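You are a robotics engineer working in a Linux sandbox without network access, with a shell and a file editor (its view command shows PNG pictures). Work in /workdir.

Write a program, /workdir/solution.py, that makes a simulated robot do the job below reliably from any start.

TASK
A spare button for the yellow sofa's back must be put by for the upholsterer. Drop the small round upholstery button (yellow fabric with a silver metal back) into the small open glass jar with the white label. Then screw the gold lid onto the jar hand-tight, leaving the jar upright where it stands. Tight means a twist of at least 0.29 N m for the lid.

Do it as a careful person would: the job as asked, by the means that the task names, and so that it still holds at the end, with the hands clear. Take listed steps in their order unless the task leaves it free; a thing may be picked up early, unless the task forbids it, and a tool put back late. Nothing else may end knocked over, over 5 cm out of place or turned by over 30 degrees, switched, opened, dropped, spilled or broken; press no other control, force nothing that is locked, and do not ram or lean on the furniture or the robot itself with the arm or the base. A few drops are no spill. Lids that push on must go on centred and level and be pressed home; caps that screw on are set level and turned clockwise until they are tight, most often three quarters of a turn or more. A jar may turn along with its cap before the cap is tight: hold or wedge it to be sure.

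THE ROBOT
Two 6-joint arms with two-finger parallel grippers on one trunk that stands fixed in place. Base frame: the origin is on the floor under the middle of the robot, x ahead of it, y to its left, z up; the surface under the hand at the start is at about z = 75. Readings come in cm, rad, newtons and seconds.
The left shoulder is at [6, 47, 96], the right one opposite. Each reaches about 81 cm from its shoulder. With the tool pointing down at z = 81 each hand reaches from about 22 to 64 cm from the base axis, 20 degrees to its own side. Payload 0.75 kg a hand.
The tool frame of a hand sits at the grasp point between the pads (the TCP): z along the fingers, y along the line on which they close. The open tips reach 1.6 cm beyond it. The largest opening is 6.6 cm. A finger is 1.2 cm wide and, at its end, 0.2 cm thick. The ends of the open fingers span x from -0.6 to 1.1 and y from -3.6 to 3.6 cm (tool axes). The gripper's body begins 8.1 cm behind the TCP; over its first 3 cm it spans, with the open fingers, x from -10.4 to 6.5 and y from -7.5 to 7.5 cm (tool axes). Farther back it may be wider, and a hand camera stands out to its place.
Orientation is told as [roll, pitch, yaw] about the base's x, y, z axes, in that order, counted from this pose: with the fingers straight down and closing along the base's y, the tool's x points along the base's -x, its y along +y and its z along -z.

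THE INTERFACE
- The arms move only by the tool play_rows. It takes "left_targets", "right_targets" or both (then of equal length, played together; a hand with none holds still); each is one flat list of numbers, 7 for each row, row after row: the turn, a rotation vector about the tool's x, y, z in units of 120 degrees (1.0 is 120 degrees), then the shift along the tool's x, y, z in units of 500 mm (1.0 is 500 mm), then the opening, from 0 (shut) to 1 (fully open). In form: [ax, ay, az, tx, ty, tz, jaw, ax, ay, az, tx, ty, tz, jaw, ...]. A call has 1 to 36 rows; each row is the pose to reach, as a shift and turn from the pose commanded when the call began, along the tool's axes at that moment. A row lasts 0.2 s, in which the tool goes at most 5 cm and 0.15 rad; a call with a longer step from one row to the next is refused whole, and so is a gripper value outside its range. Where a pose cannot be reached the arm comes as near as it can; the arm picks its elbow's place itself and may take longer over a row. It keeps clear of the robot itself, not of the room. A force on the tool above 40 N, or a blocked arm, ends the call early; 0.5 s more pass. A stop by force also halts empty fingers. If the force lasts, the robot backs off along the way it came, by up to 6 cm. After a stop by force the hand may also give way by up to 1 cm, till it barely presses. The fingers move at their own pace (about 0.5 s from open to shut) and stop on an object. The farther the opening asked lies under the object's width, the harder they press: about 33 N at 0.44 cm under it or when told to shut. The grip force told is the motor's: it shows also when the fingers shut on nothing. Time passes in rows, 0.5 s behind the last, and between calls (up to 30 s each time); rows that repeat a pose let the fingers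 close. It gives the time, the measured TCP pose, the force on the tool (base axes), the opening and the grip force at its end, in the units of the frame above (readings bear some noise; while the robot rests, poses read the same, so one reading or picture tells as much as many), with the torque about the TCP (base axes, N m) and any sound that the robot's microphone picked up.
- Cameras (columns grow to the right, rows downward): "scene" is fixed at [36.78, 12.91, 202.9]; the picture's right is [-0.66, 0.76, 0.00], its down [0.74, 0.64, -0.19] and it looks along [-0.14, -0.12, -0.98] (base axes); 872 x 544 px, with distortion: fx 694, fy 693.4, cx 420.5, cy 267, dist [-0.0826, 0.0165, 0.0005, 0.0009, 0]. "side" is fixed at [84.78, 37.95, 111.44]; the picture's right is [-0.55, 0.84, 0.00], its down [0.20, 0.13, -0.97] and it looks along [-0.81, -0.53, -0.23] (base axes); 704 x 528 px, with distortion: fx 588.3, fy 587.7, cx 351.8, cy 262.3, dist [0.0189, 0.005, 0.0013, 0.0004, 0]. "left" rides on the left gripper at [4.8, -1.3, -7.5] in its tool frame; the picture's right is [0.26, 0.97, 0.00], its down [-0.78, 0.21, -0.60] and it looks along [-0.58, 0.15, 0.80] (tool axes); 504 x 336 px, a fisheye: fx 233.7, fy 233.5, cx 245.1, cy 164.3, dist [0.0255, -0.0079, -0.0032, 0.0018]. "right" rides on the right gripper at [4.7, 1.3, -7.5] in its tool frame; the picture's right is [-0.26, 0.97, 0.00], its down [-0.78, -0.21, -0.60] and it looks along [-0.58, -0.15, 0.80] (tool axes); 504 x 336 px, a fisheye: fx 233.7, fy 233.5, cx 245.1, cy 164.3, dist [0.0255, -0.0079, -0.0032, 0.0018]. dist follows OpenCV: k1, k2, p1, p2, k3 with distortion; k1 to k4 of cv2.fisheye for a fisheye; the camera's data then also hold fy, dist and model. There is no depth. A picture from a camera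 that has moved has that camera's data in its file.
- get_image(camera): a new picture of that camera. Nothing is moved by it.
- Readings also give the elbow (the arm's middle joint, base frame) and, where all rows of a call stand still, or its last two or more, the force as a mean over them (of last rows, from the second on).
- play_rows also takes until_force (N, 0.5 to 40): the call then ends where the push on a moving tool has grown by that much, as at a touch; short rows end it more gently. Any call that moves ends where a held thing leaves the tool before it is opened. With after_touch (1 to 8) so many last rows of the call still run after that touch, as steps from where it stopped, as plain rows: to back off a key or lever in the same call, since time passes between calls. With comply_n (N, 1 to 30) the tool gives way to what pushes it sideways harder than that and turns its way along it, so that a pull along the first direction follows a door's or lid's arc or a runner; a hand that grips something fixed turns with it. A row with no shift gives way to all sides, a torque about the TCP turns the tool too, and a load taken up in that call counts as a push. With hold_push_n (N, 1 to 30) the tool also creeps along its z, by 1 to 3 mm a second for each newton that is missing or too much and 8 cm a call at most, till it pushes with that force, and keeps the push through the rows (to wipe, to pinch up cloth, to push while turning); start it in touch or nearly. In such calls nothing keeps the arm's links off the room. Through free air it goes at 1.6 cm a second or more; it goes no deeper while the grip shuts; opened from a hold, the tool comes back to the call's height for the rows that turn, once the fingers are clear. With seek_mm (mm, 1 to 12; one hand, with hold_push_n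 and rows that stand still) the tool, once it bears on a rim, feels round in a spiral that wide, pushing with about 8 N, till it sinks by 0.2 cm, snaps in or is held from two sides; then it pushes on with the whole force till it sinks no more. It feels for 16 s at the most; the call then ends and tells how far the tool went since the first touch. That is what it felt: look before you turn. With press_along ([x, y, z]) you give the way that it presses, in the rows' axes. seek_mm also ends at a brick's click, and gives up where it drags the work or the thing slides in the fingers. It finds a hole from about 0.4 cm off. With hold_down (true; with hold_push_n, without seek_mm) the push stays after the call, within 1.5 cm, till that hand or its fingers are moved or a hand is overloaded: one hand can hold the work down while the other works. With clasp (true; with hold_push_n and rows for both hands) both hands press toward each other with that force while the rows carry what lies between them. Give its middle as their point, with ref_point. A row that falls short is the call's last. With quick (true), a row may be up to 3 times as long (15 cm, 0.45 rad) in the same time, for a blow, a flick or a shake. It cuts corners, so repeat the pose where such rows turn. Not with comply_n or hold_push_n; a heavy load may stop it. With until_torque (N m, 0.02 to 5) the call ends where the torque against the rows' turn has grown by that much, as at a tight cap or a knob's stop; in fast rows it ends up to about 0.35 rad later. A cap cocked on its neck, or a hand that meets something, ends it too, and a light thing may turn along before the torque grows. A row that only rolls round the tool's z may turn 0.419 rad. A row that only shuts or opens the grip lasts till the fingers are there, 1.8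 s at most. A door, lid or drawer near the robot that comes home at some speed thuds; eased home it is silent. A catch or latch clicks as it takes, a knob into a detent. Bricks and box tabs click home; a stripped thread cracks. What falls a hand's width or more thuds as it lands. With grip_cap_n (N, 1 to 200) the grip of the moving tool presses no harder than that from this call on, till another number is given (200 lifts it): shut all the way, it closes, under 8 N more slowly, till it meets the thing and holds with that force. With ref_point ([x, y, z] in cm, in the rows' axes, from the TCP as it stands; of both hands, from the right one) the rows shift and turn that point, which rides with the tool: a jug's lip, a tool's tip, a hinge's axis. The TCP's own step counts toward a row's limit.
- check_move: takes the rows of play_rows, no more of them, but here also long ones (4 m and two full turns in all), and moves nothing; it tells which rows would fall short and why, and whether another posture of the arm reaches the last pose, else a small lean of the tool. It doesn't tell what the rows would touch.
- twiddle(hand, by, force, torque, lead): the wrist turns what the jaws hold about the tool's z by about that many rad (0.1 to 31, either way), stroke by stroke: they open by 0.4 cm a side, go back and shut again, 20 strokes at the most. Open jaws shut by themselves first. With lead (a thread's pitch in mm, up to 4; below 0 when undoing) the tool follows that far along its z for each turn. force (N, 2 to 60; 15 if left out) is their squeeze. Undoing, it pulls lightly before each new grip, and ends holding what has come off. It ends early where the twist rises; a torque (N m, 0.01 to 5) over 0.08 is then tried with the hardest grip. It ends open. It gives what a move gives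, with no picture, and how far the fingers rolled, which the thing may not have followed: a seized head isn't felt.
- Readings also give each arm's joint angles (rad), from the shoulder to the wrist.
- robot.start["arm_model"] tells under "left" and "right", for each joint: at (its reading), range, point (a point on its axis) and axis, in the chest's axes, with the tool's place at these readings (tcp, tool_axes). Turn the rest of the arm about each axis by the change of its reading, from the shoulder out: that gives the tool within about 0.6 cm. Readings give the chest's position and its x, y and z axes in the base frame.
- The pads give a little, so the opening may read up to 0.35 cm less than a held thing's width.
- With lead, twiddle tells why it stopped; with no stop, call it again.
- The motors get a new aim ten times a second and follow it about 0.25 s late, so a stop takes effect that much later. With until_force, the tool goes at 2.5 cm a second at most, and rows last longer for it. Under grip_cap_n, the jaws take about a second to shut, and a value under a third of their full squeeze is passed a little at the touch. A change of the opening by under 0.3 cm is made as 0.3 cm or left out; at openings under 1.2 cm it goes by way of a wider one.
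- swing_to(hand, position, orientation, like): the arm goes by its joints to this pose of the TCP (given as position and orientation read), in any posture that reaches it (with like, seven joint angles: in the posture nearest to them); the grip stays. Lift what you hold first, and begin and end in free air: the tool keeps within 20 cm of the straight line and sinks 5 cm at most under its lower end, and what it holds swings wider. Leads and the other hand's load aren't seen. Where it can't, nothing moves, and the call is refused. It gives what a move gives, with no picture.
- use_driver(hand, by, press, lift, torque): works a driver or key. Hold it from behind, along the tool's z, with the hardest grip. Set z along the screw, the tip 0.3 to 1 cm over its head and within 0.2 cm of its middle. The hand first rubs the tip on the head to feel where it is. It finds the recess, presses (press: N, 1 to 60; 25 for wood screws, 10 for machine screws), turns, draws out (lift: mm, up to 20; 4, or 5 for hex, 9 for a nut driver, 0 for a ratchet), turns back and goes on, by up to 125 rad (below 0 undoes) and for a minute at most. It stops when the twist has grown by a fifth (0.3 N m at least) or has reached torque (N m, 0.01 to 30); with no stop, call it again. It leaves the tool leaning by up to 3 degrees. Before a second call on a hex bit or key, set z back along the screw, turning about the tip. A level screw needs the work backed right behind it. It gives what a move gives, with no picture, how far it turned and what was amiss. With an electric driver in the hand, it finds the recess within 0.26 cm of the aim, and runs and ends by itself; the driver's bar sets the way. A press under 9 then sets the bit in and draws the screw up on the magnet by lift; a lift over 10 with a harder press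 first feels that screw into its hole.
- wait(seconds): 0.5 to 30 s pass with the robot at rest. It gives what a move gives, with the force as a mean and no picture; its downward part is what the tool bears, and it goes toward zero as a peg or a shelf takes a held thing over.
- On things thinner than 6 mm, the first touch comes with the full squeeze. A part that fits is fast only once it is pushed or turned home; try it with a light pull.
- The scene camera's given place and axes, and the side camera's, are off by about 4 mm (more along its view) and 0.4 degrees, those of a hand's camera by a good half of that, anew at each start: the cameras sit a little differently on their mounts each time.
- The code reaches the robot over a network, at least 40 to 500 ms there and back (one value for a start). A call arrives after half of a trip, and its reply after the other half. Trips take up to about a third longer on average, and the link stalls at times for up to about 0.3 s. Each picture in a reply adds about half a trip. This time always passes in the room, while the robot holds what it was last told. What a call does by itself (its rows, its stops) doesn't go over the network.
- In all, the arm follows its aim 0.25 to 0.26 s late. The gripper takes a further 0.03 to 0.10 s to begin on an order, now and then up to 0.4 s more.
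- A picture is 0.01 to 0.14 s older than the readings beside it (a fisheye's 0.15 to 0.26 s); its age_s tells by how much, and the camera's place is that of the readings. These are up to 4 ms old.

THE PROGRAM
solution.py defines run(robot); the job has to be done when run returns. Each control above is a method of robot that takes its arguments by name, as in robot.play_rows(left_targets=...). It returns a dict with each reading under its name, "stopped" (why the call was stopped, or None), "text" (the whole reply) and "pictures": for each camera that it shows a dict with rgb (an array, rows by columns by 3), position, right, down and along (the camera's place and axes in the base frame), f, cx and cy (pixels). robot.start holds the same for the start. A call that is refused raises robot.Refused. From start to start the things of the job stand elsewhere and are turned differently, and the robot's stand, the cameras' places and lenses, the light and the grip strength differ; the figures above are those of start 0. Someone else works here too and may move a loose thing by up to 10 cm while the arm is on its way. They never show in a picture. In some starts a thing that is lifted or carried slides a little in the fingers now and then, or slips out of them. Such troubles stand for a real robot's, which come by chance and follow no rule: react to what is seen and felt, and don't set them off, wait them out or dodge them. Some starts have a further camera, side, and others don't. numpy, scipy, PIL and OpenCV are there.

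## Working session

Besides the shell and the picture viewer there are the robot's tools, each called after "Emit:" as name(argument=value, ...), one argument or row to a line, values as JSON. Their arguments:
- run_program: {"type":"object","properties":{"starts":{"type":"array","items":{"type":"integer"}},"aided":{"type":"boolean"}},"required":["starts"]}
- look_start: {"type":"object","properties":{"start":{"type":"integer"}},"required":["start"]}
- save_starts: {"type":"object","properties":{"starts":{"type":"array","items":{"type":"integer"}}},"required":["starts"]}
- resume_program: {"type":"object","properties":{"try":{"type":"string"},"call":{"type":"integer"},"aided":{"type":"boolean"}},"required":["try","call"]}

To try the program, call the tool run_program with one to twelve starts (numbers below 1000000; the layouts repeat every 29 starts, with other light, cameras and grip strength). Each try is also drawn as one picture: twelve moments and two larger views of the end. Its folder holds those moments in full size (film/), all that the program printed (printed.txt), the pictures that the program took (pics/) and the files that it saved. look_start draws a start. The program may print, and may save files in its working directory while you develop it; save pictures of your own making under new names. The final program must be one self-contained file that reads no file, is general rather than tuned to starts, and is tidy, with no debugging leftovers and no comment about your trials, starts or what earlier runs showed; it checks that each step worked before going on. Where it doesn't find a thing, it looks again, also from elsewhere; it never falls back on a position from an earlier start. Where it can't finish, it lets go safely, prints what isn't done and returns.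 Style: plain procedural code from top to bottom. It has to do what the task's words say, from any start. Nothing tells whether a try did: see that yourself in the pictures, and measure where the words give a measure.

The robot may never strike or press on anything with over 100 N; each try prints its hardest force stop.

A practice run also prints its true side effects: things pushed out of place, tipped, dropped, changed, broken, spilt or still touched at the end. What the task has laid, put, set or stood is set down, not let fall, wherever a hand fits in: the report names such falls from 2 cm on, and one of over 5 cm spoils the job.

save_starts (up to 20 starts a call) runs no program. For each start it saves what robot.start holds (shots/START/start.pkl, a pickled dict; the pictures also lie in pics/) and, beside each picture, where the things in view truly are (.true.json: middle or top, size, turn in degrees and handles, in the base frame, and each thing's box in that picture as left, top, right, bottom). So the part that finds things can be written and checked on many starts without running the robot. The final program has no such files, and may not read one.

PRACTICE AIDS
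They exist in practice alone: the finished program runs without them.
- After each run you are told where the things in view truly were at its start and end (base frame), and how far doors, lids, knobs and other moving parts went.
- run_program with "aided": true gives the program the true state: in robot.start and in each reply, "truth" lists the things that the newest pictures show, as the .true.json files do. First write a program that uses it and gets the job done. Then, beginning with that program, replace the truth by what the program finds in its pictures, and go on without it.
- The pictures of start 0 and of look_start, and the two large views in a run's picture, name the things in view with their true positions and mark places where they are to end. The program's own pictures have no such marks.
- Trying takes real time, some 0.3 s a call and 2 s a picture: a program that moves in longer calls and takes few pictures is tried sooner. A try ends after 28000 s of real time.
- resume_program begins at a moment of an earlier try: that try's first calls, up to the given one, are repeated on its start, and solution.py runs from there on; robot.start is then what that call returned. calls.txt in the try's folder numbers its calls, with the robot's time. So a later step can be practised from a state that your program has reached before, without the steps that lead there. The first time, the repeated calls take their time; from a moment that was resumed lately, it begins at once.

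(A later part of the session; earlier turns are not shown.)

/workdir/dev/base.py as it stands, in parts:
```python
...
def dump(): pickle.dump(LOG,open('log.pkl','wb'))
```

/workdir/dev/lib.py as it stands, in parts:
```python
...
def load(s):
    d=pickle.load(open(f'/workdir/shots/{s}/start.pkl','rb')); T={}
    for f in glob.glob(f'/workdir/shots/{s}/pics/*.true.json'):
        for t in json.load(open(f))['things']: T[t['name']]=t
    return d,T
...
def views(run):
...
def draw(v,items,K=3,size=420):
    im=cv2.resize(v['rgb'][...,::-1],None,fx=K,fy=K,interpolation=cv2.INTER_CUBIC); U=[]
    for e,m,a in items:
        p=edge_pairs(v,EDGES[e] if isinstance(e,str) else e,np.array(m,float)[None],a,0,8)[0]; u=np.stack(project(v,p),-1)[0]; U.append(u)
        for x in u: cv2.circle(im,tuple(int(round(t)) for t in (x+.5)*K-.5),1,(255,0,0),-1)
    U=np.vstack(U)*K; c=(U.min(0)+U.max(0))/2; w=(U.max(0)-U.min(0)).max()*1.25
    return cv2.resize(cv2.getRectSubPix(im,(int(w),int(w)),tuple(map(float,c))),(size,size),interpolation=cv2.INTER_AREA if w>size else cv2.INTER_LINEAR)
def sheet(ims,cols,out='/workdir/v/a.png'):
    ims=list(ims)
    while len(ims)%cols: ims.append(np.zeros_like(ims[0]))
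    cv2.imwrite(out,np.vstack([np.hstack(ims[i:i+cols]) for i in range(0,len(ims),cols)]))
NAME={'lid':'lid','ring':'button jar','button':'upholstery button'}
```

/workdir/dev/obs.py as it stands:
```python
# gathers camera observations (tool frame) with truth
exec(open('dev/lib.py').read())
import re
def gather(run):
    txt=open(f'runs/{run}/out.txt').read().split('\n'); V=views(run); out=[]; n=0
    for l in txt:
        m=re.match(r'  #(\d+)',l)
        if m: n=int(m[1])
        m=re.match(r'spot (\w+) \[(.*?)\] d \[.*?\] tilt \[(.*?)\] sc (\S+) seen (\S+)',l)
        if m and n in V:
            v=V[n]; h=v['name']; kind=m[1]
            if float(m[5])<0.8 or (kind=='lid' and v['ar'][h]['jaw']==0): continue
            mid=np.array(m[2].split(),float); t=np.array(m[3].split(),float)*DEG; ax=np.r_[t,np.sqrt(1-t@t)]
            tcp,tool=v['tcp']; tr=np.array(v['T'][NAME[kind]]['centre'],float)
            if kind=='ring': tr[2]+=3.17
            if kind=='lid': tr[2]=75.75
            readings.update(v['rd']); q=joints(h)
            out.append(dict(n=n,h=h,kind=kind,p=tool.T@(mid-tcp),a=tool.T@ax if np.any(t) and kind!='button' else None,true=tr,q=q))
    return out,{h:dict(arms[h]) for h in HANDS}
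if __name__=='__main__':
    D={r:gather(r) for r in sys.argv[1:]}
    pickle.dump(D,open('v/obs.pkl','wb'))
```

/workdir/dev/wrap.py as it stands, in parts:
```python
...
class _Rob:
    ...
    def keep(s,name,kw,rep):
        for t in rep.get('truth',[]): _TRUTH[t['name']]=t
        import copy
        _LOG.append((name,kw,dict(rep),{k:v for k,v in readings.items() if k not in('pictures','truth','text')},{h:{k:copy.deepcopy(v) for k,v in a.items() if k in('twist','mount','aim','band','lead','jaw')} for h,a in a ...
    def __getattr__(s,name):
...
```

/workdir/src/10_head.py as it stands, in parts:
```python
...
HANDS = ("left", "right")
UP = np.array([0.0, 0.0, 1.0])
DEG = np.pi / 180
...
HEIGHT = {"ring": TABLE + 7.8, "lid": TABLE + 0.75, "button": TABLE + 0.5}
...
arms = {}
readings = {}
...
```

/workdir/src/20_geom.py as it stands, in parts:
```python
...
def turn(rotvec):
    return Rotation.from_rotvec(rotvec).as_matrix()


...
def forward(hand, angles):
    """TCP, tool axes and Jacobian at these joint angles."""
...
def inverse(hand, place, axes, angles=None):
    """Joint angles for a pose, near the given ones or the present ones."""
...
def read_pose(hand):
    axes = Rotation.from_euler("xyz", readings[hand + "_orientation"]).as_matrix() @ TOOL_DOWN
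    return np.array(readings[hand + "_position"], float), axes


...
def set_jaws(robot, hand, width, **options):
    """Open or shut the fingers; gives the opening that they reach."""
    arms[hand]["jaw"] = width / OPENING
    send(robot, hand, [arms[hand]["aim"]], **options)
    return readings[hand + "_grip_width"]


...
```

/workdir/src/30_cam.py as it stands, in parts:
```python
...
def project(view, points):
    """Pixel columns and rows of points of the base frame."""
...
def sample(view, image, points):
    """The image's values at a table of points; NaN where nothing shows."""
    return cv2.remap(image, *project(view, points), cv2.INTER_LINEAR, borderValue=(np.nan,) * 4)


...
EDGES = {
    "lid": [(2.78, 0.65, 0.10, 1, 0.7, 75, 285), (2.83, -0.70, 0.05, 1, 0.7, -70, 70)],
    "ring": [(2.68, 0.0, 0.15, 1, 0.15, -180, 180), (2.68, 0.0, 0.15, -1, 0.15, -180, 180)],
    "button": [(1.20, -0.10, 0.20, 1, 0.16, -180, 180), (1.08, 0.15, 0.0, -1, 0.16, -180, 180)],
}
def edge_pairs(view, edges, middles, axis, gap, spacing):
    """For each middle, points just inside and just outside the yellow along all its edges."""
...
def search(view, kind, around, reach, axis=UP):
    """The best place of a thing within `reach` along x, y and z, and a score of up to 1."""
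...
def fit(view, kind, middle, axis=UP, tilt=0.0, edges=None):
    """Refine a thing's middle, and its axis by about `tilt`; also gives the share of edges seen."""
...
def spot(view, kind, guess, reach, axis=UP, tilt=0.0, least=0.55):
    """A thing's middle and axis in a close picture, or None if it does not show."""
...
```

Emit:
run_program(
  starts=[15,0,3,6,1,2],
  aided=true,
)

```text
start 15: the program ran to its end; ended at 98 s after 44 calls; force stops 0; side effects: none; picture: runs/014_start15/film.png
truly, at the start (base frame, cm): upholstery button middle [37.4, 5.6, 75.8], turned 82.0 degrees; button jar middle [46.0, 1.9, 79.6], turned 76.0 degrees; lid middle [40.0, -12.0, 75.7], turned -90.0 degrees; spare sofa leg middle [65.0, -6.0, 87.9], turned -86.0 degrees; spare corner block middle [65.0, -6.0, 76.9], turned -86.0 degrees
truly, at the end (base frame, cm): upholstery button middle [37.4, 5.6, 75.8], turned 82.0 degrees; button jar middle [46.0, 1.9, 79.6], turned 76.0 degrees; lid middle [40.0, -12.0, 75.7], turned -90.0 degrees
truly, parts that move: sewing drawer slides from 0 (shut) to 320 (open) mm: 0 at the start, 0 to 0 on the way, 0 at the end

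start 0: the program ran to its end; ended at 130 s after 65 calls; force stops 0; side effects: none; picture: runs/014_start0/film.png
truly, at the start (base frame, cm): upholstery button middle [34.4, 15.3, 75.8], turned -17.0 degrees; button jar middle [36.0, 1.7, 79.6], turned -120.0 degrees; lid middle [35.0, -17.0, 75.7], turned -90.0 degrees; spare sofa leg middle [60.0, -11.0, 87.9], turned -86.0 degrees; spare corner block middle [60.0, -11.0, 76.9], turned -86.0 degrees; fabric swatch middle [59.6, 7.9, 75.1], its own corners [[53.4, 14.8, 75.2], [52.8, 1.8, 75.1], [65.7, 1.1, 75.1], [66.3, 14.1, 75.1]], 100% lying open
truly, at the end (base frame, cm): upholstery button middle [34.4, 15.3, 75.8], turned -17.0 degrees; button jar middle [36.0, 1.7, 79.6], turned -120.0 degrees; lid middle [35.0, -17.0, 75.7], turned -90.0 degrees; fabric swatch middle [59.6, 39.9, 75.1], its own corners [[53.6, 47.0, 75.1], [52.6, 34.1, 75.1], [65.5, 32.9, 75.1], [66.5, 45.8, 75.2]], 100% lying open; armrest cover middle [63.0, -38.4, 76.5], its own corners [[50.6, -22.7, 76.5], [50.7, -52.1, 76.5], [73.4, -53.1, 76.9], [73.4, -23.9, 76.6]], 100% lying open; pressing board middle [62.8, -38.0, 75.7], turned -90.0 degrees; fabric swatch middle [59.6, 55.9, 75.1], its own corners [[52.8, 62.2, 75.1], [53.4, 49.3, 75.1], [66.3, 49.7, 75.1], [65.7, 62.6, 75.1]], 100% lying open; fabric swatch middle [59.6, 23.9, 75.1], its own corners [[52.9, 30.3, 75.1], [53.3, 17.4, 75.1], [66.2, 17.6, 75.1], [65.8, 30.5, 75.1]], 100% lying open

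start 3: the program ran to its end; ended at 88 s after 50 calls; force stops 0; side effects: none; picture: runs/014_start3/film.png
truly, at the start (base frame, cm): upholstery button middle [51.0, 7.5, 75.8], turned -62.0 degrees; button jar middle [36.6, 9.8, 79.6], turned 1.0 degrees; lid middle [40.0, -12.0, 75.7], turned -90.0 degrees; spare sofa leg middle [65.0, -6.0, 87.9], turned -86.0 degrees; fabric swatch middle [64.6, 12.9, 75.1], its own corners [[58.4, 19.7, 75.2], [57.8, 6.8, 75.1], [70.7, 6.1, 75.1], [71.3, 19.0, 75.1]], 100% lying open; fabric swatch middle [64.6, 28.9, 75.1], its own corners [[57.9, 35.3, 75.1], [58.3, 22.4, 75.1], [71.2, 22.6, 75.1], [70.8, 35.5, 75.1]], 100% lying open; spare corner block middle [65.0, -6.0, 76.9], turned -86.0 degrees; sewing drawer middle [52.0, 24.7, 63.7], slid to 0.0 (shut 0.0, open 32.0)
truly, at the end (base frame, cm): upholstery button middle [51.0, 7.5, 75.8], turned -62.0 degrees; button jar middle [36.6, 9.8, 79.6], turned 1.0 degrees; lid middle [40.0, -12.0, 75.7], turned -90.0 degrees
truly, parts that move: sewing drawer slides from 0 (shut) to 320 (open) mm: 0 at the start, 0 to 0 on the way, 0 at the end

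start 6: the program ran to its end; ended at 121 s after 65 calls; force stops 0; side effects: none; picture: runs/014_start6/film.png
truly, at the start (base frame, cm): upholstery button middle [35.9, 10.7, 75.8], turned -115.0 degrees; button jar middle [25.7, 0.5, 79.6], turned -22.0 degrees; fabric swatch middle [47.2, 23.0, 75.1], its own corners [[37.9, 23.4, 75.2], [46.7, 13.9, 75.1], [56.3, 22.5, 75.1], [47.5, 32.1, 75.1]], 100% lying open; spare sofa leg middle [60.8, 9.9, 87.9], turned -41.0 degrees; fabric swatch middle [35.8, 34.3, 75.1], its own corners [[26.6, 34.1, 75.1], [36.0, 25.2, 75.1], [45.0, 34.5, 75.1], [35.6, 43.4, 75.1]], 100% lying open; lid middle [47.4, -12.0, 75.7], turned -45.0 degrees; spare corner block middle [60.8, 9.9, 76.9], turned -41.0 degrees; sewing drawer middle [29.9, 22.5, 63.7], slid to 0.0 (shut 0.0, open 32.0); scrubbing brush middle [45.0, 45.5, 79.2], turned -49.0 degrees; fabric swatch middle [24.5, 45.6, 75.1], its own corners [[15.3, 46.4, 75.1], [23.7, 36.5, 75.1], [33.7, 44.8, 75.1], [25.2, 54.7, 75.2]], 100% lying open
truly, at the end (base frame, cm): upholstery button middle [35.9, 10.7, 75.8], turned -115.0 degrees; button jar middle [25.7, 0.5, 79.6], turned -22.0 degrees; fabric swatch middle [24.5, 45.6, 75.1], its own corners [[15.3, 46.4, 75.1], [23.7, 36.5, 75.1], [33.7, 44.8, 75.1], [25.2, 54.7, 75.2]], 100% lying open; scrubbing brush middle [45.0, 45.5, 79.2], turned -49.0 degrees; sticky lint roll middle [29.2, 57.4, 77.6], turned to -0.0 degrees (shut 0.0, open 360.0); fabric swatch middle [35.8, 34.3, 75.1], its own corners [[26.6, 34.1, 75.1], [36.0, 25.2, 75.1], [45.0, 34.5, 75.1], [35.6, 43.4, 75.1]], 100% lying open; lint roller middle [25.4, 61.2, 77.6], turned -45.0 degrees; fabric swatch middle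 [13.2, 56.9, 75.1], its own corners [[4.0, 56.6, 75.1], [13.5, 47.8, 75.1], [22.4, 57.3, 75.1], [12.8, 66.0, 75.1]], 100% lying open; fabric swatch middle [47.2, 23.0, 75.1], its own corners [[37.9, 23.4, 75.2], [46.7, 13.9, 75.1], [56.3, 22.5, 75.1], [47.5, 32.1, 75.1]], 100% lying open; sponge middle [53.0, 57.3, 76.6]; dial middle [61.5, 44.5, 79.8], turned to 0.0 degrees (shut 0.0, open 355.0); fabric catalogue cover middle [34.4, 74.0, 77.6], turned to -0.0 degrees (shut 0.0, open 178.0); kitchen timer middle [61.5, 44.5, 76.7], turned -45.0 degrees; fabric catalogue middle [34.2, 73.8, 76.4], turned -48.0 degrees; lid middle [47.4, -12.0, 75.7], turned -45.0 degrees; sewing drawer middle [29.9, 22.5, 63.7], slid to 0.0 (shut 0.0, open 32.0)
truly, parts that move: sewing drawer slides from 0 (shut) to 320 (open) mm: 0 at the start, 0 to 0 on the way, 0 at the end; sticky lint roll turns from 0 (shut) to 360 (open) degrees: -0 at the start, -0 to -0 on the way, -0 at the end; dial turns from 0 (shut) to 355 (open) degrees: 0 at the start, 0 to 0 on the way, 0 at the end; fabric catalogue cover turns from 0 (shut) to 178 (open) degrees: -0 at the start, -0 to -0 on the way, -0 at the end

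start 1: the program ran to its end; ended at 110 s after 65 calls; force stops 0; side effects: none; picture: runs/014_start1/film.png
truly, at the start (base frame, cm): upholstery button middle [47.8, 15.1, 75.8], turned -160.0 degrees; button jar middle [28.3, 3.9, 79.6], turned 43.0 degrees; lid middle [35.0, -12.0, 75.7], turned -90.0 degrees; fabric swatch middle [59.6, 12.9, 75.1], its own corners [[53.4, 19.7, 75.2], [52.8, 6.8, 75.1], [65.7, 6.1, 75.1], [66.3, 19.0, 75.1]], 100% lying open; fabric swatch middle [59.6, 28.9, 75.1], its own corners [[52.9, 35.3, 75.1], [53.3, 22.4, 75.1], [66.2, 22.6, 75.1], [65.8, 35.5, 75.1]], 100% lying open; spare sofa leg middle [60.0, -6.0, 87.9], turned -86.0 degrees; spare corner block middle [60.0, -6.0, 76.9], turned -86.0 degrees; fabric swatch middle [59.6, 44.9, 75.1], its own corners [[53.6, 52.0, 75.1], [52.6, 39.0, 75.1], [65.5, 37.9, 75.1], [66.5, 50.8, 75.2]], 100% lying open
truly, at the end (base frame, cm): upholstery button middle [47.8, 15.1, 75.8], turned -160.0 degrees; button jar middle [28.3, 3.9, 79.6], turned 43.0 degrees; lid middle [35.0, -12.0, 75.7], turned -90.0 degrees; fabric swatch middle [59.6, 44.9, 75.1], its own corners [[53.6, 52.0, 75.1], [52.6, 39.0, 75.1], [65.5, 37.9, 75.1], [66.5, 50.8, 75.2]], 100% lying open; fabric swatch middle [59.6, 28.9, 75.1], its own corners [[52.9, 35.3, 75.1], [53.3, 22.4, 75.1], [66.2, 22.6, 75.1], [65.8, 35.5, 75.1]], 100% lying open; armrest cover middle [63.0, -33.4, 76.5], its own corners [[50.6, -17.7, 76.5], [50.7, -47.1, 76.5], [73.4, -48.1, 76.9], [73.4, -18.9, 76.6]], 100% lying open; pressing board middle [62.8, -33.0, 75.7], turned -90.0 degrees
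truly, parts that move: sewing drawer slides from 0 (shut) to 320 (open) mm: 0 at the start, 0 to 0 on the way, 0 at the end; linen drawer slides from 0 (shut) to 320 (open) mm: 0 at the start, 0 to 0 on the way, 0 at the end

start 2: the program ran to its end; ended at 108 s after 65 calls; force stops 0; side effects: none; picture: runs/014_start2/film.png
truly, at the start (base frame, cm): upholstery button middle [47.3, 1.8, 75.8], turned -8.0 degrees; button jar middle [35.5, 1.1, 79.6], turned -103.0 degrees; lid middle [40.0, -12.0, 75.7], turned -90.0 degrees; spare sofa leg middle [65.0, -6.0, 87.9], turned -86.0 degrees; fabric swatch middle [64.6, 12.9, 75.1], its own corners [[58.4, 19.8, 75.2], [57.8, 6.8, 75.1], [70.7, 6.1, 75.1], [71.3, 19.1, 75.1]], 100% lying open
truly, at the end (base frame, cm): upholstery button middle [47.3, 1.8, 75.8], turned -8.0 degrees; button jar middle [35.5, 1.1, 79.6], turned -103.0 degrees; lid middle [40.0, -12.0, 75.7], turned -90.0 degrees; fabric swatch middle [64.6, 44.9, 75.1], its own corners [[58.6, 52.0, 75.1], [57.6, 39.1, 75.1], [70.5, 37.9, 75.1], [71.5, 50.8, 75.2]], 100% lying open
```

```bash
cd /workdir && sed -i "s/('twist','mount'/('offset','sightings','mount'/" dev/wrap.py && python3 dev/obs.py 014_start{15,0,3,6,1,2} && grep -h '^spot' runs/014_*/out.txt | awk '{print $(NF-2),$NF}' | sort -n | head -12 | tr '\n' ';'
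cat > t16.py <<'E'
exec(open('dev/lib.py').read())
D=pickle.load(open('v/obs.pkl','rb')); R=[]
for run,(obs,ar) in D.items():
    arms.update(ar)
    for h in HANDS:
        O=[o for o in obs if o['h']==h]
        if len(O)<3: continue
        def res(x,prior=True):
            r=[]
            for o in O:
                tcp,tool,_=forward(h,o['q']+x[:6]*DEG); tool=tool@turn(x[6:9]*DEG)
                r.append(np.r_[(tcp+tool@o['p']-o['true'])/0.15, (tool@o['a'])[:2]/DEG/0.7 if o['a'] is not None else [0,0]])
            return np.r_[np.ravel(r),x[:6]/2,x[6:9]/0.4] if prior else np.array(r)*[.15,.15,.15,.7,.7]
        s=least_squares(res,np.zeros(9),loss='soft_l1')
        r=res(s.x,False)
        print(run,h,len(O),s.x,'raw',res(0*s.x,False).std(0),'rms',np.sqrt((r**2).mean(0)))
        if run[-2:] in('15','t0') and h=='right':
            for o,r0,r in zip(O,res(s.x*0,False),res(s.x,False)): print('  ',o['n'],o['kind'][0],np.round(o['q']/DEG),r0,r)
E
python3 t16.py | sed 's/  */ /g; s/\. / /g'
```

```text
0.45 0.56;0.46 0.56;0.47 0.56;0.47 0.58;0.48 0.54;0.49 0.56;0.52 0.57;0.57 0.73;0.60 0.60;0.61 0.61;0.61 0.65;0.62 0.73;014_start15 left 5 [-0.53 -0.67 1.17 1.61 -1.22 -4.07 -0.25 -1.28 0.07] raw [0.22 0.28 0.18 1.58 2.33] rms [0.03 0.12 0.12 1.4 1.61]
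014_start15 right 3 [ 0.59 1.53 -1.87 -2.6 2.39 -1.2 0.01 -0.06 -0.04] raw [0.26 0.19 0.62 2.45 1.74] rms [0.06 0.07 0.39 2.83 1.67]
 31 r [ 57 42 59 -21 56 44.] [-0.46 0.68 -0.2 1.16 -6.46] [-0.07 0 -0.65 -0.26 -2.83]
 34 r [51 33 80 -0 28 0.] [ 0.04 0.23 0.9 1.28 -3.74] [ 0.06 0.02 0.01 0.13 -0.14]
 37 r [ 45 42 59 21 56 -44.] [ 0.12 0.39 1.25 -3.98 -2.25] [-0.06 -0.13 0.21 -4.89 0.61]
014_start0 left 7 [-0.08 -0.47 0.93 1.16 -0.79 -4.18 -0.38 -1.7 0.08] raw [0.12 0.29 0.16 0.92 2.32] rms [0.06 0.06 0.09 0.82 0.94]
014_start0 right 8 [ 0.27 0.13 -0.28 -0.11 -0.47 -1.25 -0.22 -0.24 -0.04] raw [0.16 0.02 0.12 1.07 2.33] rms [0.09 0.04 0.13 1.03 2.43]
 37 r [ 69 39 65 -30 69 80.] [ 0.09 -0.39 -0.1 0.56 0.2 ] [ 0.05 0.04 -0.02 0.07 0.18]
 40 r [ 65 30 81 -24 47 49.] [-0.04 -0.41 -0.03 1.92 0.53] [-0.07 0.05 0.1 1.2 0.35]
 43 r [58 22 99 -0 19 0.] [-0.07 -0.43 -0.15 1.78 0.74] [-0.01 -0.01 0.04 0.67 0.44]
 46 r [ 52 29 82 24 47 -50.] [-0.17 -0.45 0.03 1.04 1.7 ] [-0.04 -0.06 0.13 0.04 1.15]
 49 r [ 48 39 65 30 69 -80.] [-0.19 -0.43 -0.08 -0.25 -5.69] [-0.09 -0.04 -0.05 -0.89 -6.42]
 52 r [ 55 38 56 11 75 -45.] [-0.12 -0.46 0.05 0.04 0.29] [-0.05 0 0.11 -0.51 -0.38]
 58 r [ 62 38 56 -11 75 46.] [ 0.06 -0.42 -0.36 -1.54 2.48] [ 0.12 0.04 -0.28 -2.25 1.98]
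 61 r [ 74 31 89 -61 50 98.] [ 0.33 -0.43 -0.19 1.07 -1.07] [ 0.16 -0.01 -0.12 0.66 -0.66]
014_start3 left 7 [-0.04 0.54 -0.5 -0.61 1.35 -0.08 -0.38 -1.19 0 ] raw [0.27 0.25 0.11 0.76 1.15] rms [0.05 0.06 0.09 0.35 0.73]
014_start6 left 8 [-0.2 0.9 -1.01 -1.26 2.38 -3.31 -0.14 -1.38 0.07] raw [0.41 0.29 0.17 1.64 1.04] rms [0.05 0.06 0.08 0.85 0.55]
014_start6 right 6 [-1.47 -0.41 0.61 3.64 0.63 -1.06 -0.07 -1.62 -0.04] raw [0.32 0.51 0.32 1.31 1.43] rms [0.04 0.07 0.09 0.59 0.72]
014_start1 left 8 [ 0.19 -0.2 0.7 0.34 -1.61 -0.31 -0.43 -0.94 0.01] raw [0.26 0.13 0.08 0.7 0.93] rms [0.06 0.06 0.06 0.5 0.64]
014_start1 right 6 [ 1.25 0.09 0.41 -1.1 -2.19 -3.71 -0 -0.93 -0.07] raw [0.41 0.11 0.23 1.47 2.22] rms [0.02 0.04 0.15 1.54 1.69]
014_start2 left 8 [ 0.17 1.5 -1.36 -2.56 2.24 -0.99 -0.79 -1.31 0.04] raw [0.53 0.4 0.19 1.25 1.13] rms [0.03 0.08 0.06 0.63 0.53]
014_start2 right 6 [ 0.42 -0.29 0.59 0.69 -1.42 4.41 -0.31 -0.96 0.08] raw [0.14 0.1 0.07 0.64 0.98] rms [0.06 0.04 0.08 0.43 1.33]
```

```bash
cd /workdir && cat > t17.py <<'E'
exec(open('dev/lib.py').read())
ims=[]
for run,ns in (('014_start15',(31,34,37,40)),('014_start0',(46,49,55,58)),('014_start3',(37,40,43,46))):
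    V=views(run)
    for n in ns:
        if n not in V: continue
        v=V[n]; g=np.array(v['T']['button jar']['centre'])+3.2*UP
        m,a=spot(v,'ring',g,(3,3,2),tilt=0.05,least=0)
        v['rgb']=v['rgb'].copy(); v['rgb'][v['hidden']]//=2; v['rgb'][v['hidden'],1]+=40
        ims.append(draw(v,[('ring',m,a)],K=4,size=340)[::-1,::-1])
sheet(ims,4)
E
python3 t17.py
```

```text
spot ring [45.54  2.58 82.57] d [-0.46  0.68 -0.23] tilt [ 1.16 -6.46] sc 0.73 seen 0.86
spot ring [46.04  2.13 83.67] d [0.04 0.23 0.87] tilt [ 1.28 -3.74] sc 0.94 seen 0.94
spot ring [46.12  2.29 84.02] d [0.12 0.39 1.22] tilt [-3.98 -2.25] sc 0.78 seen 0.90
spot ring [45.57  1.96 81.72] d [-0.43  0.06 -1.08] tilt [ 9.09 -5.45] sc 0.45 seen 0.56
spot ring [35.83  1.25 82.8 ] d [-0.17 -0.45 -0.  ] tilt [1.04 1.7 ] sc 0.85 seen 0.87
spot ring [35.81  1.27 82.69] d [-0.19 -0.43 -0.11] tilt [-0.25 -5.69] sc 0.76 seen 0.83
spot ring [35.87  1.23 82.72] d [-0.13 -0.47 -0.08] tilt [-0.69  6.2 ] sc 0.77 seen 0.74
spot ring [36.06  1.28 82.41] d [ 0.06 -0.42 -0.39] tilt [-1.54  2.48] sc 0.92 seen 0.91
spot ring [36.31 10.44 83.04] d [-0.29  0.64  0.24] tilt [-0.14 -1.47] sc 0.86 seen 0.93
spot ring [36.24 10.17 82.7 ] d [-0.36  0.37 -0.1 ] tilt [-2.38  1.94] sc 0.75 seen 0.79
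spot ring [36.87  9.88 82.21] d [ 0.27  0.08 -0.59] tilt [-2.81  1.55] sc 0.76 seen 0.88
spot ring [36.44 10.88 82.55] d [-0.16  1.08 -0.25] tilt [ 2.55 -1.55] sc 0.61 seen 0.61
```

View /workdir/v/a.png

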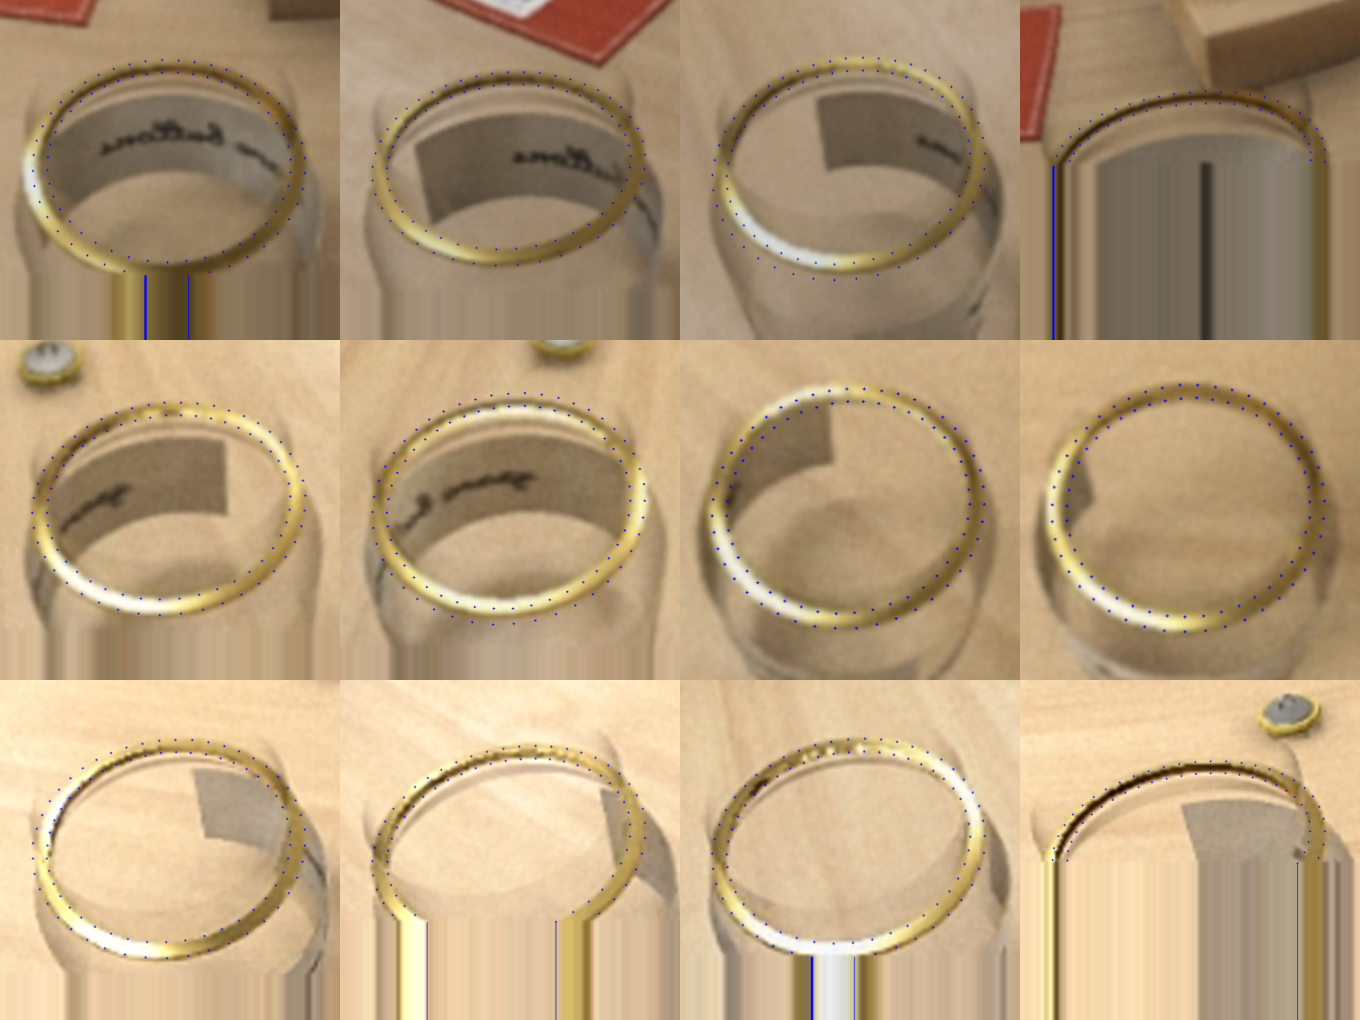

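```bash
cd /workdir && cat > t18.py <<'E'
exec(open('dev/lib.py').read())
import os
if not os.path.exists('v/ring014.pkl'):
    D=[]
    for s in (15,0,3,6,1,2):
        V=views(f'014_start{s}'); ar={h:dict(arms[h]) for h in HANDS}
        for h in HANDS:
            O=[]
            for n,v in V.items():
                if v['name']!=h: continue
                g=np.array(v['T']['button jar']['centre'])+3.2*UP
                m,sc=search(v,'ring',g,(3,3,2))
                u=project(v,edge_pairs(v,EDGES['ring'],m[None],UP,0,8)[0])[1]
                if u.min()<-2: continue
                readings.update(v['rd']); O.append((v,m,g,inverse(h,*read_pose(h))))
            if len(O)>3: D.append((s,h,ar,O))
    pickle.dump(D,open('v/ring014.pkl','wb'))
D=pickle.load(open('v/ring014.pkl','rb'))
def evaluate(tag,verbose=False):
    R=[];X=[]
    for s,h,ar,O in D:
        arms.update(ar); obs=[]
        for v,m,g,q in O:
            v=dict(v); v['layers']=layers(v['rgb'])
            m,a,seen=fit(v,'ring',m,UP,0.05); tcp,tool=v['tcp']; obs.append((q,(m-tcp)@tool,a@tool,g))
        def res(x,prior=True):
            r=[]
            for q,p,a,g in obs:
                tcp,tool,_=forward(h,q+x[:6]*DEG); tool=tool@turn(x[6:9]*DEG)
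                r.append(np.r_[(tcp+tool@p-g)/0.15,(tool@a)[:2]/DEG/0.7])
            return np.r_[np.ravel(r),x[:6]/2,x[6:9]/0.4] if prior else np.array(r)*[.15,.15,.15,.7,.7]
        x=least_squares(res,np.zeros(9),loss='soft_l1').x; r=res(x,False); R.append(r); X.append(x)
        if verbose: print(s,h,len(O),x,np.sqrt((r**2).mean(0)))
    R=np.vstack(R); print(tag,len(R),'rms',np.sqrt((R**2).mean(0)).round(3).tolist(),'max',np.abs(R).max(0),'mean x',np.mean(X,0))
def layers(rgb):
    rgb=rgb.astype(np.float32)+8
    return np.dstack([np.log(rgb[..., :2].mean(axis=2) / rgb[..., 2]), np.log(rgb.mean(axis=2)),np.clip((rgb[..., :2].min(axis=2) - 235) / 15, 0, 1)])
if __name__=='__main__':
    evaluate('old')
    for k in (0.5,1.0,2.0):
        def contrast(view,image,inside,outside):
            step=sample(view,image,inside)-sample(view,image,outside)
            return np.nan_to_num(np.hypot(step[...,0],k*step[...,1]))
        evaluate(f'hypot{k}',k==1)
E
time python3 t18.py
```

```text
old 63 rms [0.064, 0.066, 0.13, 1.012, 1.401] max [0.26 0.17 0.64 4.96 6.44] mean x [ 0.06  0.25 -0.12 -0.1   0.18 -1.3  -0.27 -0.97  0.01]
hypot0.5 63 rms [0.06, 0.064, 0.092, 0.624, 0.803] max [0.29 0.14 0.21 1.64 3.69] mean x [ 0.09  0.18  0.02 -0.2   0.08 -1.2  -0.23 -1.1   0.02]
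15 left 4 [-0.35 -0.38  0.55  1.17 -0.65 -4.57 -0.26 -1.17  0.08] [0.04 0.04 0.09 0.64 0.92]
15 right 4 [ 0.86  1.06 -1.33 -3.6   2.38  0.06  0.05 -0.76  0.  ] [0.16 0.05 0.08 0.8  0.3 ]
0 left 7 [-0.02 -0.4   0.78  1.02 -0.62 -4.33 -0.37 -1.83  0.08] [0.06 0.06 0.08 0.44 0.63]
0 right 8 [ 0.28 -0.2   0.55 -0.25 -1.24 -0.49  0.06 -0.99 -0.02] [0.07 0.07 0.09 0.75 0.97]
3 left 6 [-0.03  0.51 -0.45 -0.67  1.39 -0.72 -0.29 -1.56  0.03] [0.05 0.05 0.08 0.38 0.76]
6 left 6 [-0.23  0.79 -0.86 -1.    2.12 -3.42 -0.21 -1.03  0.07] [0.04 0.06 0.1  0.59 0.83]
6 right 6 [-1.46 -0.42  0.61  3.66  0.66 -1.07 -0.03 -1.74 -0.04] [0.05 0.07 0.12 0.43 0.86]
1 left 6 [ 0.33 -0.31  0.9   0.12 -1.79 -0.91 -0.4  -1.07  0.03] [0.06 0.05 0.08 1.13 0.77]
1 right 6 [ 1.35  0.08  0.38 -1.34 -2.08 -3.22  0.06 -0.91 -0.07] [0.02 0.07 0.17 0.73 1.  ]
2 left 6 [ 0.11  1.21 -0.81 -2.38  1.66 -0.1  -1.03 -1.3   0.01] [0.04 0.09 0.06 0.56 0.64]
2 right 4 [ 0.56 -0.39  0.86  0.14 -1.74  5.82 -0.25 -0.76  0.08] [0.07 0.1  0.07 0.77 0.93]
hypot1.0 63 rms [0.066, 0.066, 0.097, 0.683, 0.813] max [0.29 0.16 0.28 2.01 2.28] mean x [ 0.13  0.14  0.11 -0.28  0.01 -1.18 -0.24 -1.19  0.02]
hypot2.0 63 rms [0.078, 0.081, 0.129, 1.235, 1.638] max [0.33 0.16 0.5  5.03 5.16] mean x [ 0.08 -0.01  0.38 -0.19 -0.21 -1.22 -0.25 -1.4   0.03]
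real	1m0.073s
user	0m59.501s
sys	0m0.748s
```

```bash
cd /workdir && cat > t19.py <<'E'
exec(open('dev/lib.py').read())
import os,re
_c=contrast
def c2(view,image,inside,outside):
    step=sample(view,image,inside)-sample(view,image,outside)
    return np.nan_to_num(np.hypot(step[...,0],0.7*step[...,1]))
G={}
for run in sorted(glob.glob('runs/01[34]_start*')):
    run=run[5:]; s=int(run.split('start')[1]); V=views(run); ar={h:dict(arms[h]) for h in HANDS}; n=0
    for l in open(f'runs/{run}/out.txt'):
        m=re.match(r'  #(\d+)',l)
        if m: n=int(m[1])
        m=re.match(r'spot (\w+) \[(.*?)\] d \[.*?\] tilt \[(.*?)\] sc (\S+) seen (\S+)',l)
        if not(m and n in V): continue
        v=V[n]; h=v['name']; kind=m[1]; w=v['rd'][h+'_grip_width']
        if 5<w<6 or kind=='button': continue
        g=np.array(v['T'][NAME[kind]]['centre'],float); g[2]=HEIGHT[kind]
        contrast=_c; mid,sc=search(v,kind,g,(2,2,1.5))
        if project(v,edge_pairs(v,EDGES[kind],mid[None],UP,0,8)[0])[1].min()<-2: continue
        if kind=='ring': contrast=c2
        mid,ax,seen=fit(v,kind,mid,UP,0.05); tcp,tool=v['tcp']; readings.update(v['rd'])
        G.setdefault((s,h),(ar,[]))[1].append((run[:3],n,kind,inverse(h,*read_pose(h)),(v['place']-tcp)@tool,(mid-tcp)@tool,ax@tool,g,sc,seen))
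pickle.dump(G,open('v/G.pkl','wb'))
E
python3 t19.py; cat > t20.py <<'E'
exec(open('dev/lib.py').read())
G=pickle.load(open('v/G.pkl','rb')); G={k:v for k,v in G.items() if len(v[1])>5}; K=list(G)
# linearised: residual = r0 + A dq + B globals
rows=[]
for i,k in enumerate(K):
    ar,O=G[k]; arms.update(ar); h=k[1]
    for run,n,kind,q,c,p,a,g,sc,seen in O:
        tcp,tool,J=forward(h,q); P=tcp+tool@p; A=tool@a
        H=np.vstack([J[:3]+np.cross(J[3:].T,P-tcp).T,np.cross(J[3:].T,A).T[:2]/DEG])*DEG
        com=tcp-12*tool[:,2]-1*tool[:,0]; tau=-(J[:3]+np.cross(J[3:].T,com-tcp).T)[2]/10
        B=[np.r_[tool@(p-c),0,0]*(kind=='ring')/100,np.r_[tool@(p-c),0,0]*(kind=='lid')/100,np.r_[0,0,-1,0,0]*(kind=='ring')]
        B+=[np.r_[tool[:,0],0,0],np.r_[tool[:,2],0,0],np.r_[0,0,0,np.cross(tool[:,1],A)[:2]]*(kind=='ring'),np.r_[0,0,0,np.cross(tool[:,1],A)[:2]]*(kind=='lid')]
        B+=[H[:,j]*tau[j] for j in range(1,6)]
        M=np.zeros((5,6*len(K)+len(B))); M[:,6*i:6*i+6]=H; M[:,6*len(K):]=np.array(B).T
        rows.append((np.r_[P-g,A[:2]/DEG],M,k,run,n,kind,sc,seen,q))
W=1/np.array([.08,.08,.08,.6,.6]); r0=np.array([r[0] for r in rows]); M=np.array([r[1] for r in rows])
for tag,pr in (('none',[1e-3]*12),('shape',[5,5,1,.3,.3,2,2]+[1e-3]*5),('sag',[1e-3]*7+[2]*5),('all',[5,5,1,.3,.3,2,2]+[2]*5)):
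    prior=np.r_[[2.5]*6*len(K),pr]
    x=least_squares(lambda x:np.r_[((r0+M@x)*W).ravel(),x/prior],np.zeros(len(prior)),loss='soft_l1').x
    r=r0+M@x; print(tag,'glob',x[6*len(K):],'mad',(1.48*np.median(np.abs(r),0)).round(3).tolist())
print(x[:6*len(K)].reshape(-1,6))
for rr,o in zip(r,rows):
    if (np.abs(rr)*W).max()>3: print(o[2:6],'%.2f %.2f'%o[6:8],np.round(o[8]/DEG),rr)
E
python3 t20.py | sed 's/  */ /g; s/\. / /g'
```

```text
none glob [ 0 -0 0 -0 0 -0 -0 0 0 -0 -0 -0.] mad [0.085, 0.117, 0.137, 1.423, 1.323]
shape glob [ 1.53 -0 0.04 -0.17 -0.18 -1.53 -0.22 -0 0 -0 0 -0 ] mad [0.071, 0.073, 0.089, 0.817, 0.826]
sag glob [ 0 -0 0 0 0 -0 -0 0.05 0.45 -2.03 -1.49 -0.02] mad [0.092, 0.094, 0.058, 0.899, 0.877]
all glob [ 0.62 -1.68 -0.13 -0.32 -0.01 -1.74 -0.51 -0.11 0.49 0.57 0.05 -0 ] mad [0.068, 0.07, 0.082, 0.711, 0.716]
[[-0.17 0.09 -0.5 1.21 -0.9 -4.55]
 [ 0.34 0.11 -0.26 -0.26 -1.78 -0.95]
 [-0.49 -0.07 -0.29 1.42 -1.19 -4.18]
 [ 0.72 1.44 -2.37 -3.61 2.4 -0.09]
 [-0.19 0.97 -1.75 -0.49 1.24 -0.57]
 [-1.22 0.39 -1.58 3.11 1.36 -0.24]
 [-0.39 1.27 -2.16 -0.82 2.07 -3.7 ]
 [ 0.26 0.13 -0.3 0.27 -1.96 -1.79]
 [ 1.38 0.58 -0.82 -1.24 -2.32 -3.59]
 [ 0.08 1.89 -2.47 -2.57 1.87 -2.15]
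 [-1.48 0.08 -0.76 3.8 0.42 -1.43]]
((0, 'left'), '013', 22, 'ring') 0.77 0.93 [56 34 76 1 57 -2.] [ 0.02 0.02 0.09 1.8 -2.9 ]
((0, 'left'), '013', 37, 'ring') 0.87 1.00 [ 32 46 74 63 80 -119.] [ 0 -0.26 -0.12 0.46 0.89]
((0, 'left'), '013', 39, 'ring') 0.70 0.90 [ 31 49 71 63 84 -116.] [-0.2 -0.64 -0.2 0.53 1.58]
((0, 'left'), '013', 41, 'ring') 0.69 0.91 [ 31 49 71 64 84 -116.] [-0.14 -0.53 -0.19 0.76 1.17]
((0, 'left'), '013', 44, 'ring') 0.94 0.99 [ 33 59 70 66 79 -123.] [ 0.02 -0.24 0.1 0.47 1.51]
((15, 'right'), '013', 55, 'lid') 1.00 0.92 [ 57 30 108 -50 32 100.] [-0.1 0.07 0.03 2.7 -0.42]
((15, 'right'), '013', 62, 'lid') 0.84 0.89 [ 56 35 106 -53 28 102.] [ 0.17 0.09 -0.25 -3.03 0.54]
((15, 'right'), '014', 31, 'ring') 0.73 0.95 [ 57 42 59 -21 56 44.] [-0.21 -0.27 0.04 1.07 0.08]
((3, 'left'), '013', 38, 'ring') 0.69 0.89 [ 22 44 80 60 90 -129.] [-0.14 -0.26 -0.22 0.21 1.94]
((3, 'left'), '013', 40, 'ring') 0.64 0.86 [ 23 44 80 60 88 -129.] [-0.16 -0.31 -0.23 0.41 2.11]
((3, 'left'), '013', 43, 'ring') 0.86 0.94 [ 24 54 79 62 83 -137.] [0.05 0.16 0.01 0.47 2.18]
((3, 'left'), '014', 21, 'ring') 0.96 1.00 [ 55 19 88 -12 63 49.] [0.07 0.02 0.03 0.61 1.9 ]
((3, 'right'), '013', 62, 'lid') 0.73 0.71 [ 61 38 105 -71 38 120.] [ 0.39 -0.04 -0.06 -1.87 0.5 ]
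((3, 'right'), '014', 37, 'ring') 0.86 0.98 [ 68 45 53 -20 58 43.] [ 0.04 0.07 -0.34 -2.1 0.95]
((6, 'left'), '013', 30, 'ring') 0.81 0.93 [68 21 92 -0 53 -0.] [-0.03 -0.01 0.01 2.69 -1.64]
((6, 'left'), '013', 32, 'ring') 0.73 0.86 [66 28 85 5 55 -4.] [ 0.01 0 -0 2.59 -4.21]
((6, 'left'), '013', 34, 'ring') 0.70 0.81 [66 28 87 3 53 -2.] [-0.03 -0.01 -0 2.36 -3.9 ]
((6, 'left'), '013', 48, 'ring') 0.04 0.33 [ 41 47 72 57 90 -123.] [-0.3 1.83 -1.88 -1.6 2.2 ]
((6, 'left'), '014', 27, 'ring') 0.89 0.99 [ 63 23 81 12 65 -49.] [-0.02 -0 0.12 -0.47 1.98]
((1, 'right'), '014', 40, 'ring') 0.83 0.99 [ 73 27 86 -24 46 51.] [ 0.04 -0 -0.25 -0.29 -0.11]
```

```bash
cd /workdir && cat > t21.py <<'E'
exec(open('dev/lib.py').read())
_c=contrast
def c2(view,image,inside,outside):
    step=sample(view,image,inside)-sample(view,image,outside)
    return np.nan_to_num(np.hypot(step[...,0],0.6*step[...,1]))
ims=[]
for run,ns in (('013_start0',(76,80,82,105)),('013_start3',(77,81,90,94)),('013_start15',(82,86,102,124))):
    V=views(run)
    for n in ns:
        v=V[n]; j=np.array(v['T']['button jar']['centre'])+3.17*UP; l=np.array(v['T']['lid']['centre'])
        v['hidden'][:]=False
        contrast=_c; m,sc=search(v,'ring',j-0.5*UP,(1,1,0.5)); contrast=c2; m,a,seen=fit(v,'ring',m,UP,0.03)
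        contrast=_c; lm,lsc=search(v,'lid',m+l-j,1.0,-a); contrast=c2; lm,la,lseen=fit(v,'lid',lm,-a,0.06)
        print(run,n,'ring',m-j,a[:2]/DEG,v['T']['button jar'].get('tilt'),'%.2f %.2f'%(sc,seen),'lid',lm-m,'true',l-j,-la[:2]/DEG,v['T']['lid'].get('tilt'),'%.2f %.2f'%(lsc,lseen))
        ims.append(draw(v,[('ring',m,a),('lid',lm,la)],K=4,size=340)[::-1,::-1])
sheet(ims,4)
E
python3 t21.py | sed 's/  */ /g'
```

```text
013_start0 76 ring [ 0.01 -0.05 -0.62] [ 2.01 -2.8 ] 1 0.63 0.83 lid [-0.34 -0.75 3.16] true [-0.1 -0.1 2.63] [ 0.34 -6.74] 2 0.98 0.99
013_start0 80 ring [ 0.46 0.33 -0.3 ] [-1.94 -2.61] 2 0.51 0.72 lid [-0.59 -0.84 1.31] true [-0.1 -0.1 1.33] [ 0.21 -4.9 ] 2 1.00 0.92
013_start0 82 ring [-0.02 -0.19 -0.37] [4.45 1.36] 1 0.42 0.97 lid [ 0.06 -0.04 1.18] true [0. 0. 1.33] [ 1.19 -2.83] 1 1.00 0.87
013_start0 105 ring [-0.42 -1.41 -0.18] [6.44 5. ] 3 0.14 0.91 lid [0.32 1.11 0.77] true [-0.2 -0.1 1.03] [ 0.49 -2.87] 3 1.00 0.85
013_start3 77 ring [ 0.29 0.06 -0.5 ] [-0.52 0.57] 0 0.88 1.00 lid [ 0.03 -0.47 3.02] true [ 0.3 -0.2 2.63] [ 1.76 -2.91] 4 0.99 0.86
013_start3 81 ring [ 0.28 0.09 -0.52] [-0.35 0.57] 0 0.81 1.00 lid [ 0.37 -0.18 2.19] true [ 0.3 -0.1 2.03] [ 2.08 -0.85] 4 1.00 0.87
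013_start3 90 ring [ 0.29 -0.02 -0.47] [-1.01 -0.54] 2 0.89 1.00 lid [ 0.13 -0.3 2.72] true [ 0.1 -0.3 2.63] [ 2.08 -0. ] 4 1.00 0.86
013_start3 94 ring [ 0.31 -0.01 -0.49] [-0.93 0.66] 0 0.68 1.00 lid [-0.43 -1.28 1.81] true [ 0.2 -0.5 1.63] [15.03 -7.3 ] 18 1.00 0.99
013_start15 82 ring [-0.46 -0.12 -0.6 ] [ 2.84 -2. ] 0 0.78 1.00 lid [0.27 0.31 2.38] true [0.2 0.5 2.13] [5.55 4.67] 7 0.95 1.00
013_start15 86 ring [-0.46 -0.11 -0.51] [ 2.82 -1.83] 0 0.83 1.00 lid [0.13 0.36 2.17] true [0. 0.6 1.93] [4.33 7.84] 10 0.96 0.98
013_start15 102 ring [-0.5 -0.06 -0.51] [ 2.85 -1.65] 0 0.92 1.00 lid [-0.76 -1.68 7.26] true [-0.9 -0.7 6.73] [7.12 8.49] 14 1.00 1.00
013_start15 124 ring [-0.46 -0.9 -0.09] [3.55 4.35] 3 0.31 0.97 lid [0.13 0.91 0.84] true [0. 0.3 1.23] [3.08 2.55] 3 1.00 0.91
```

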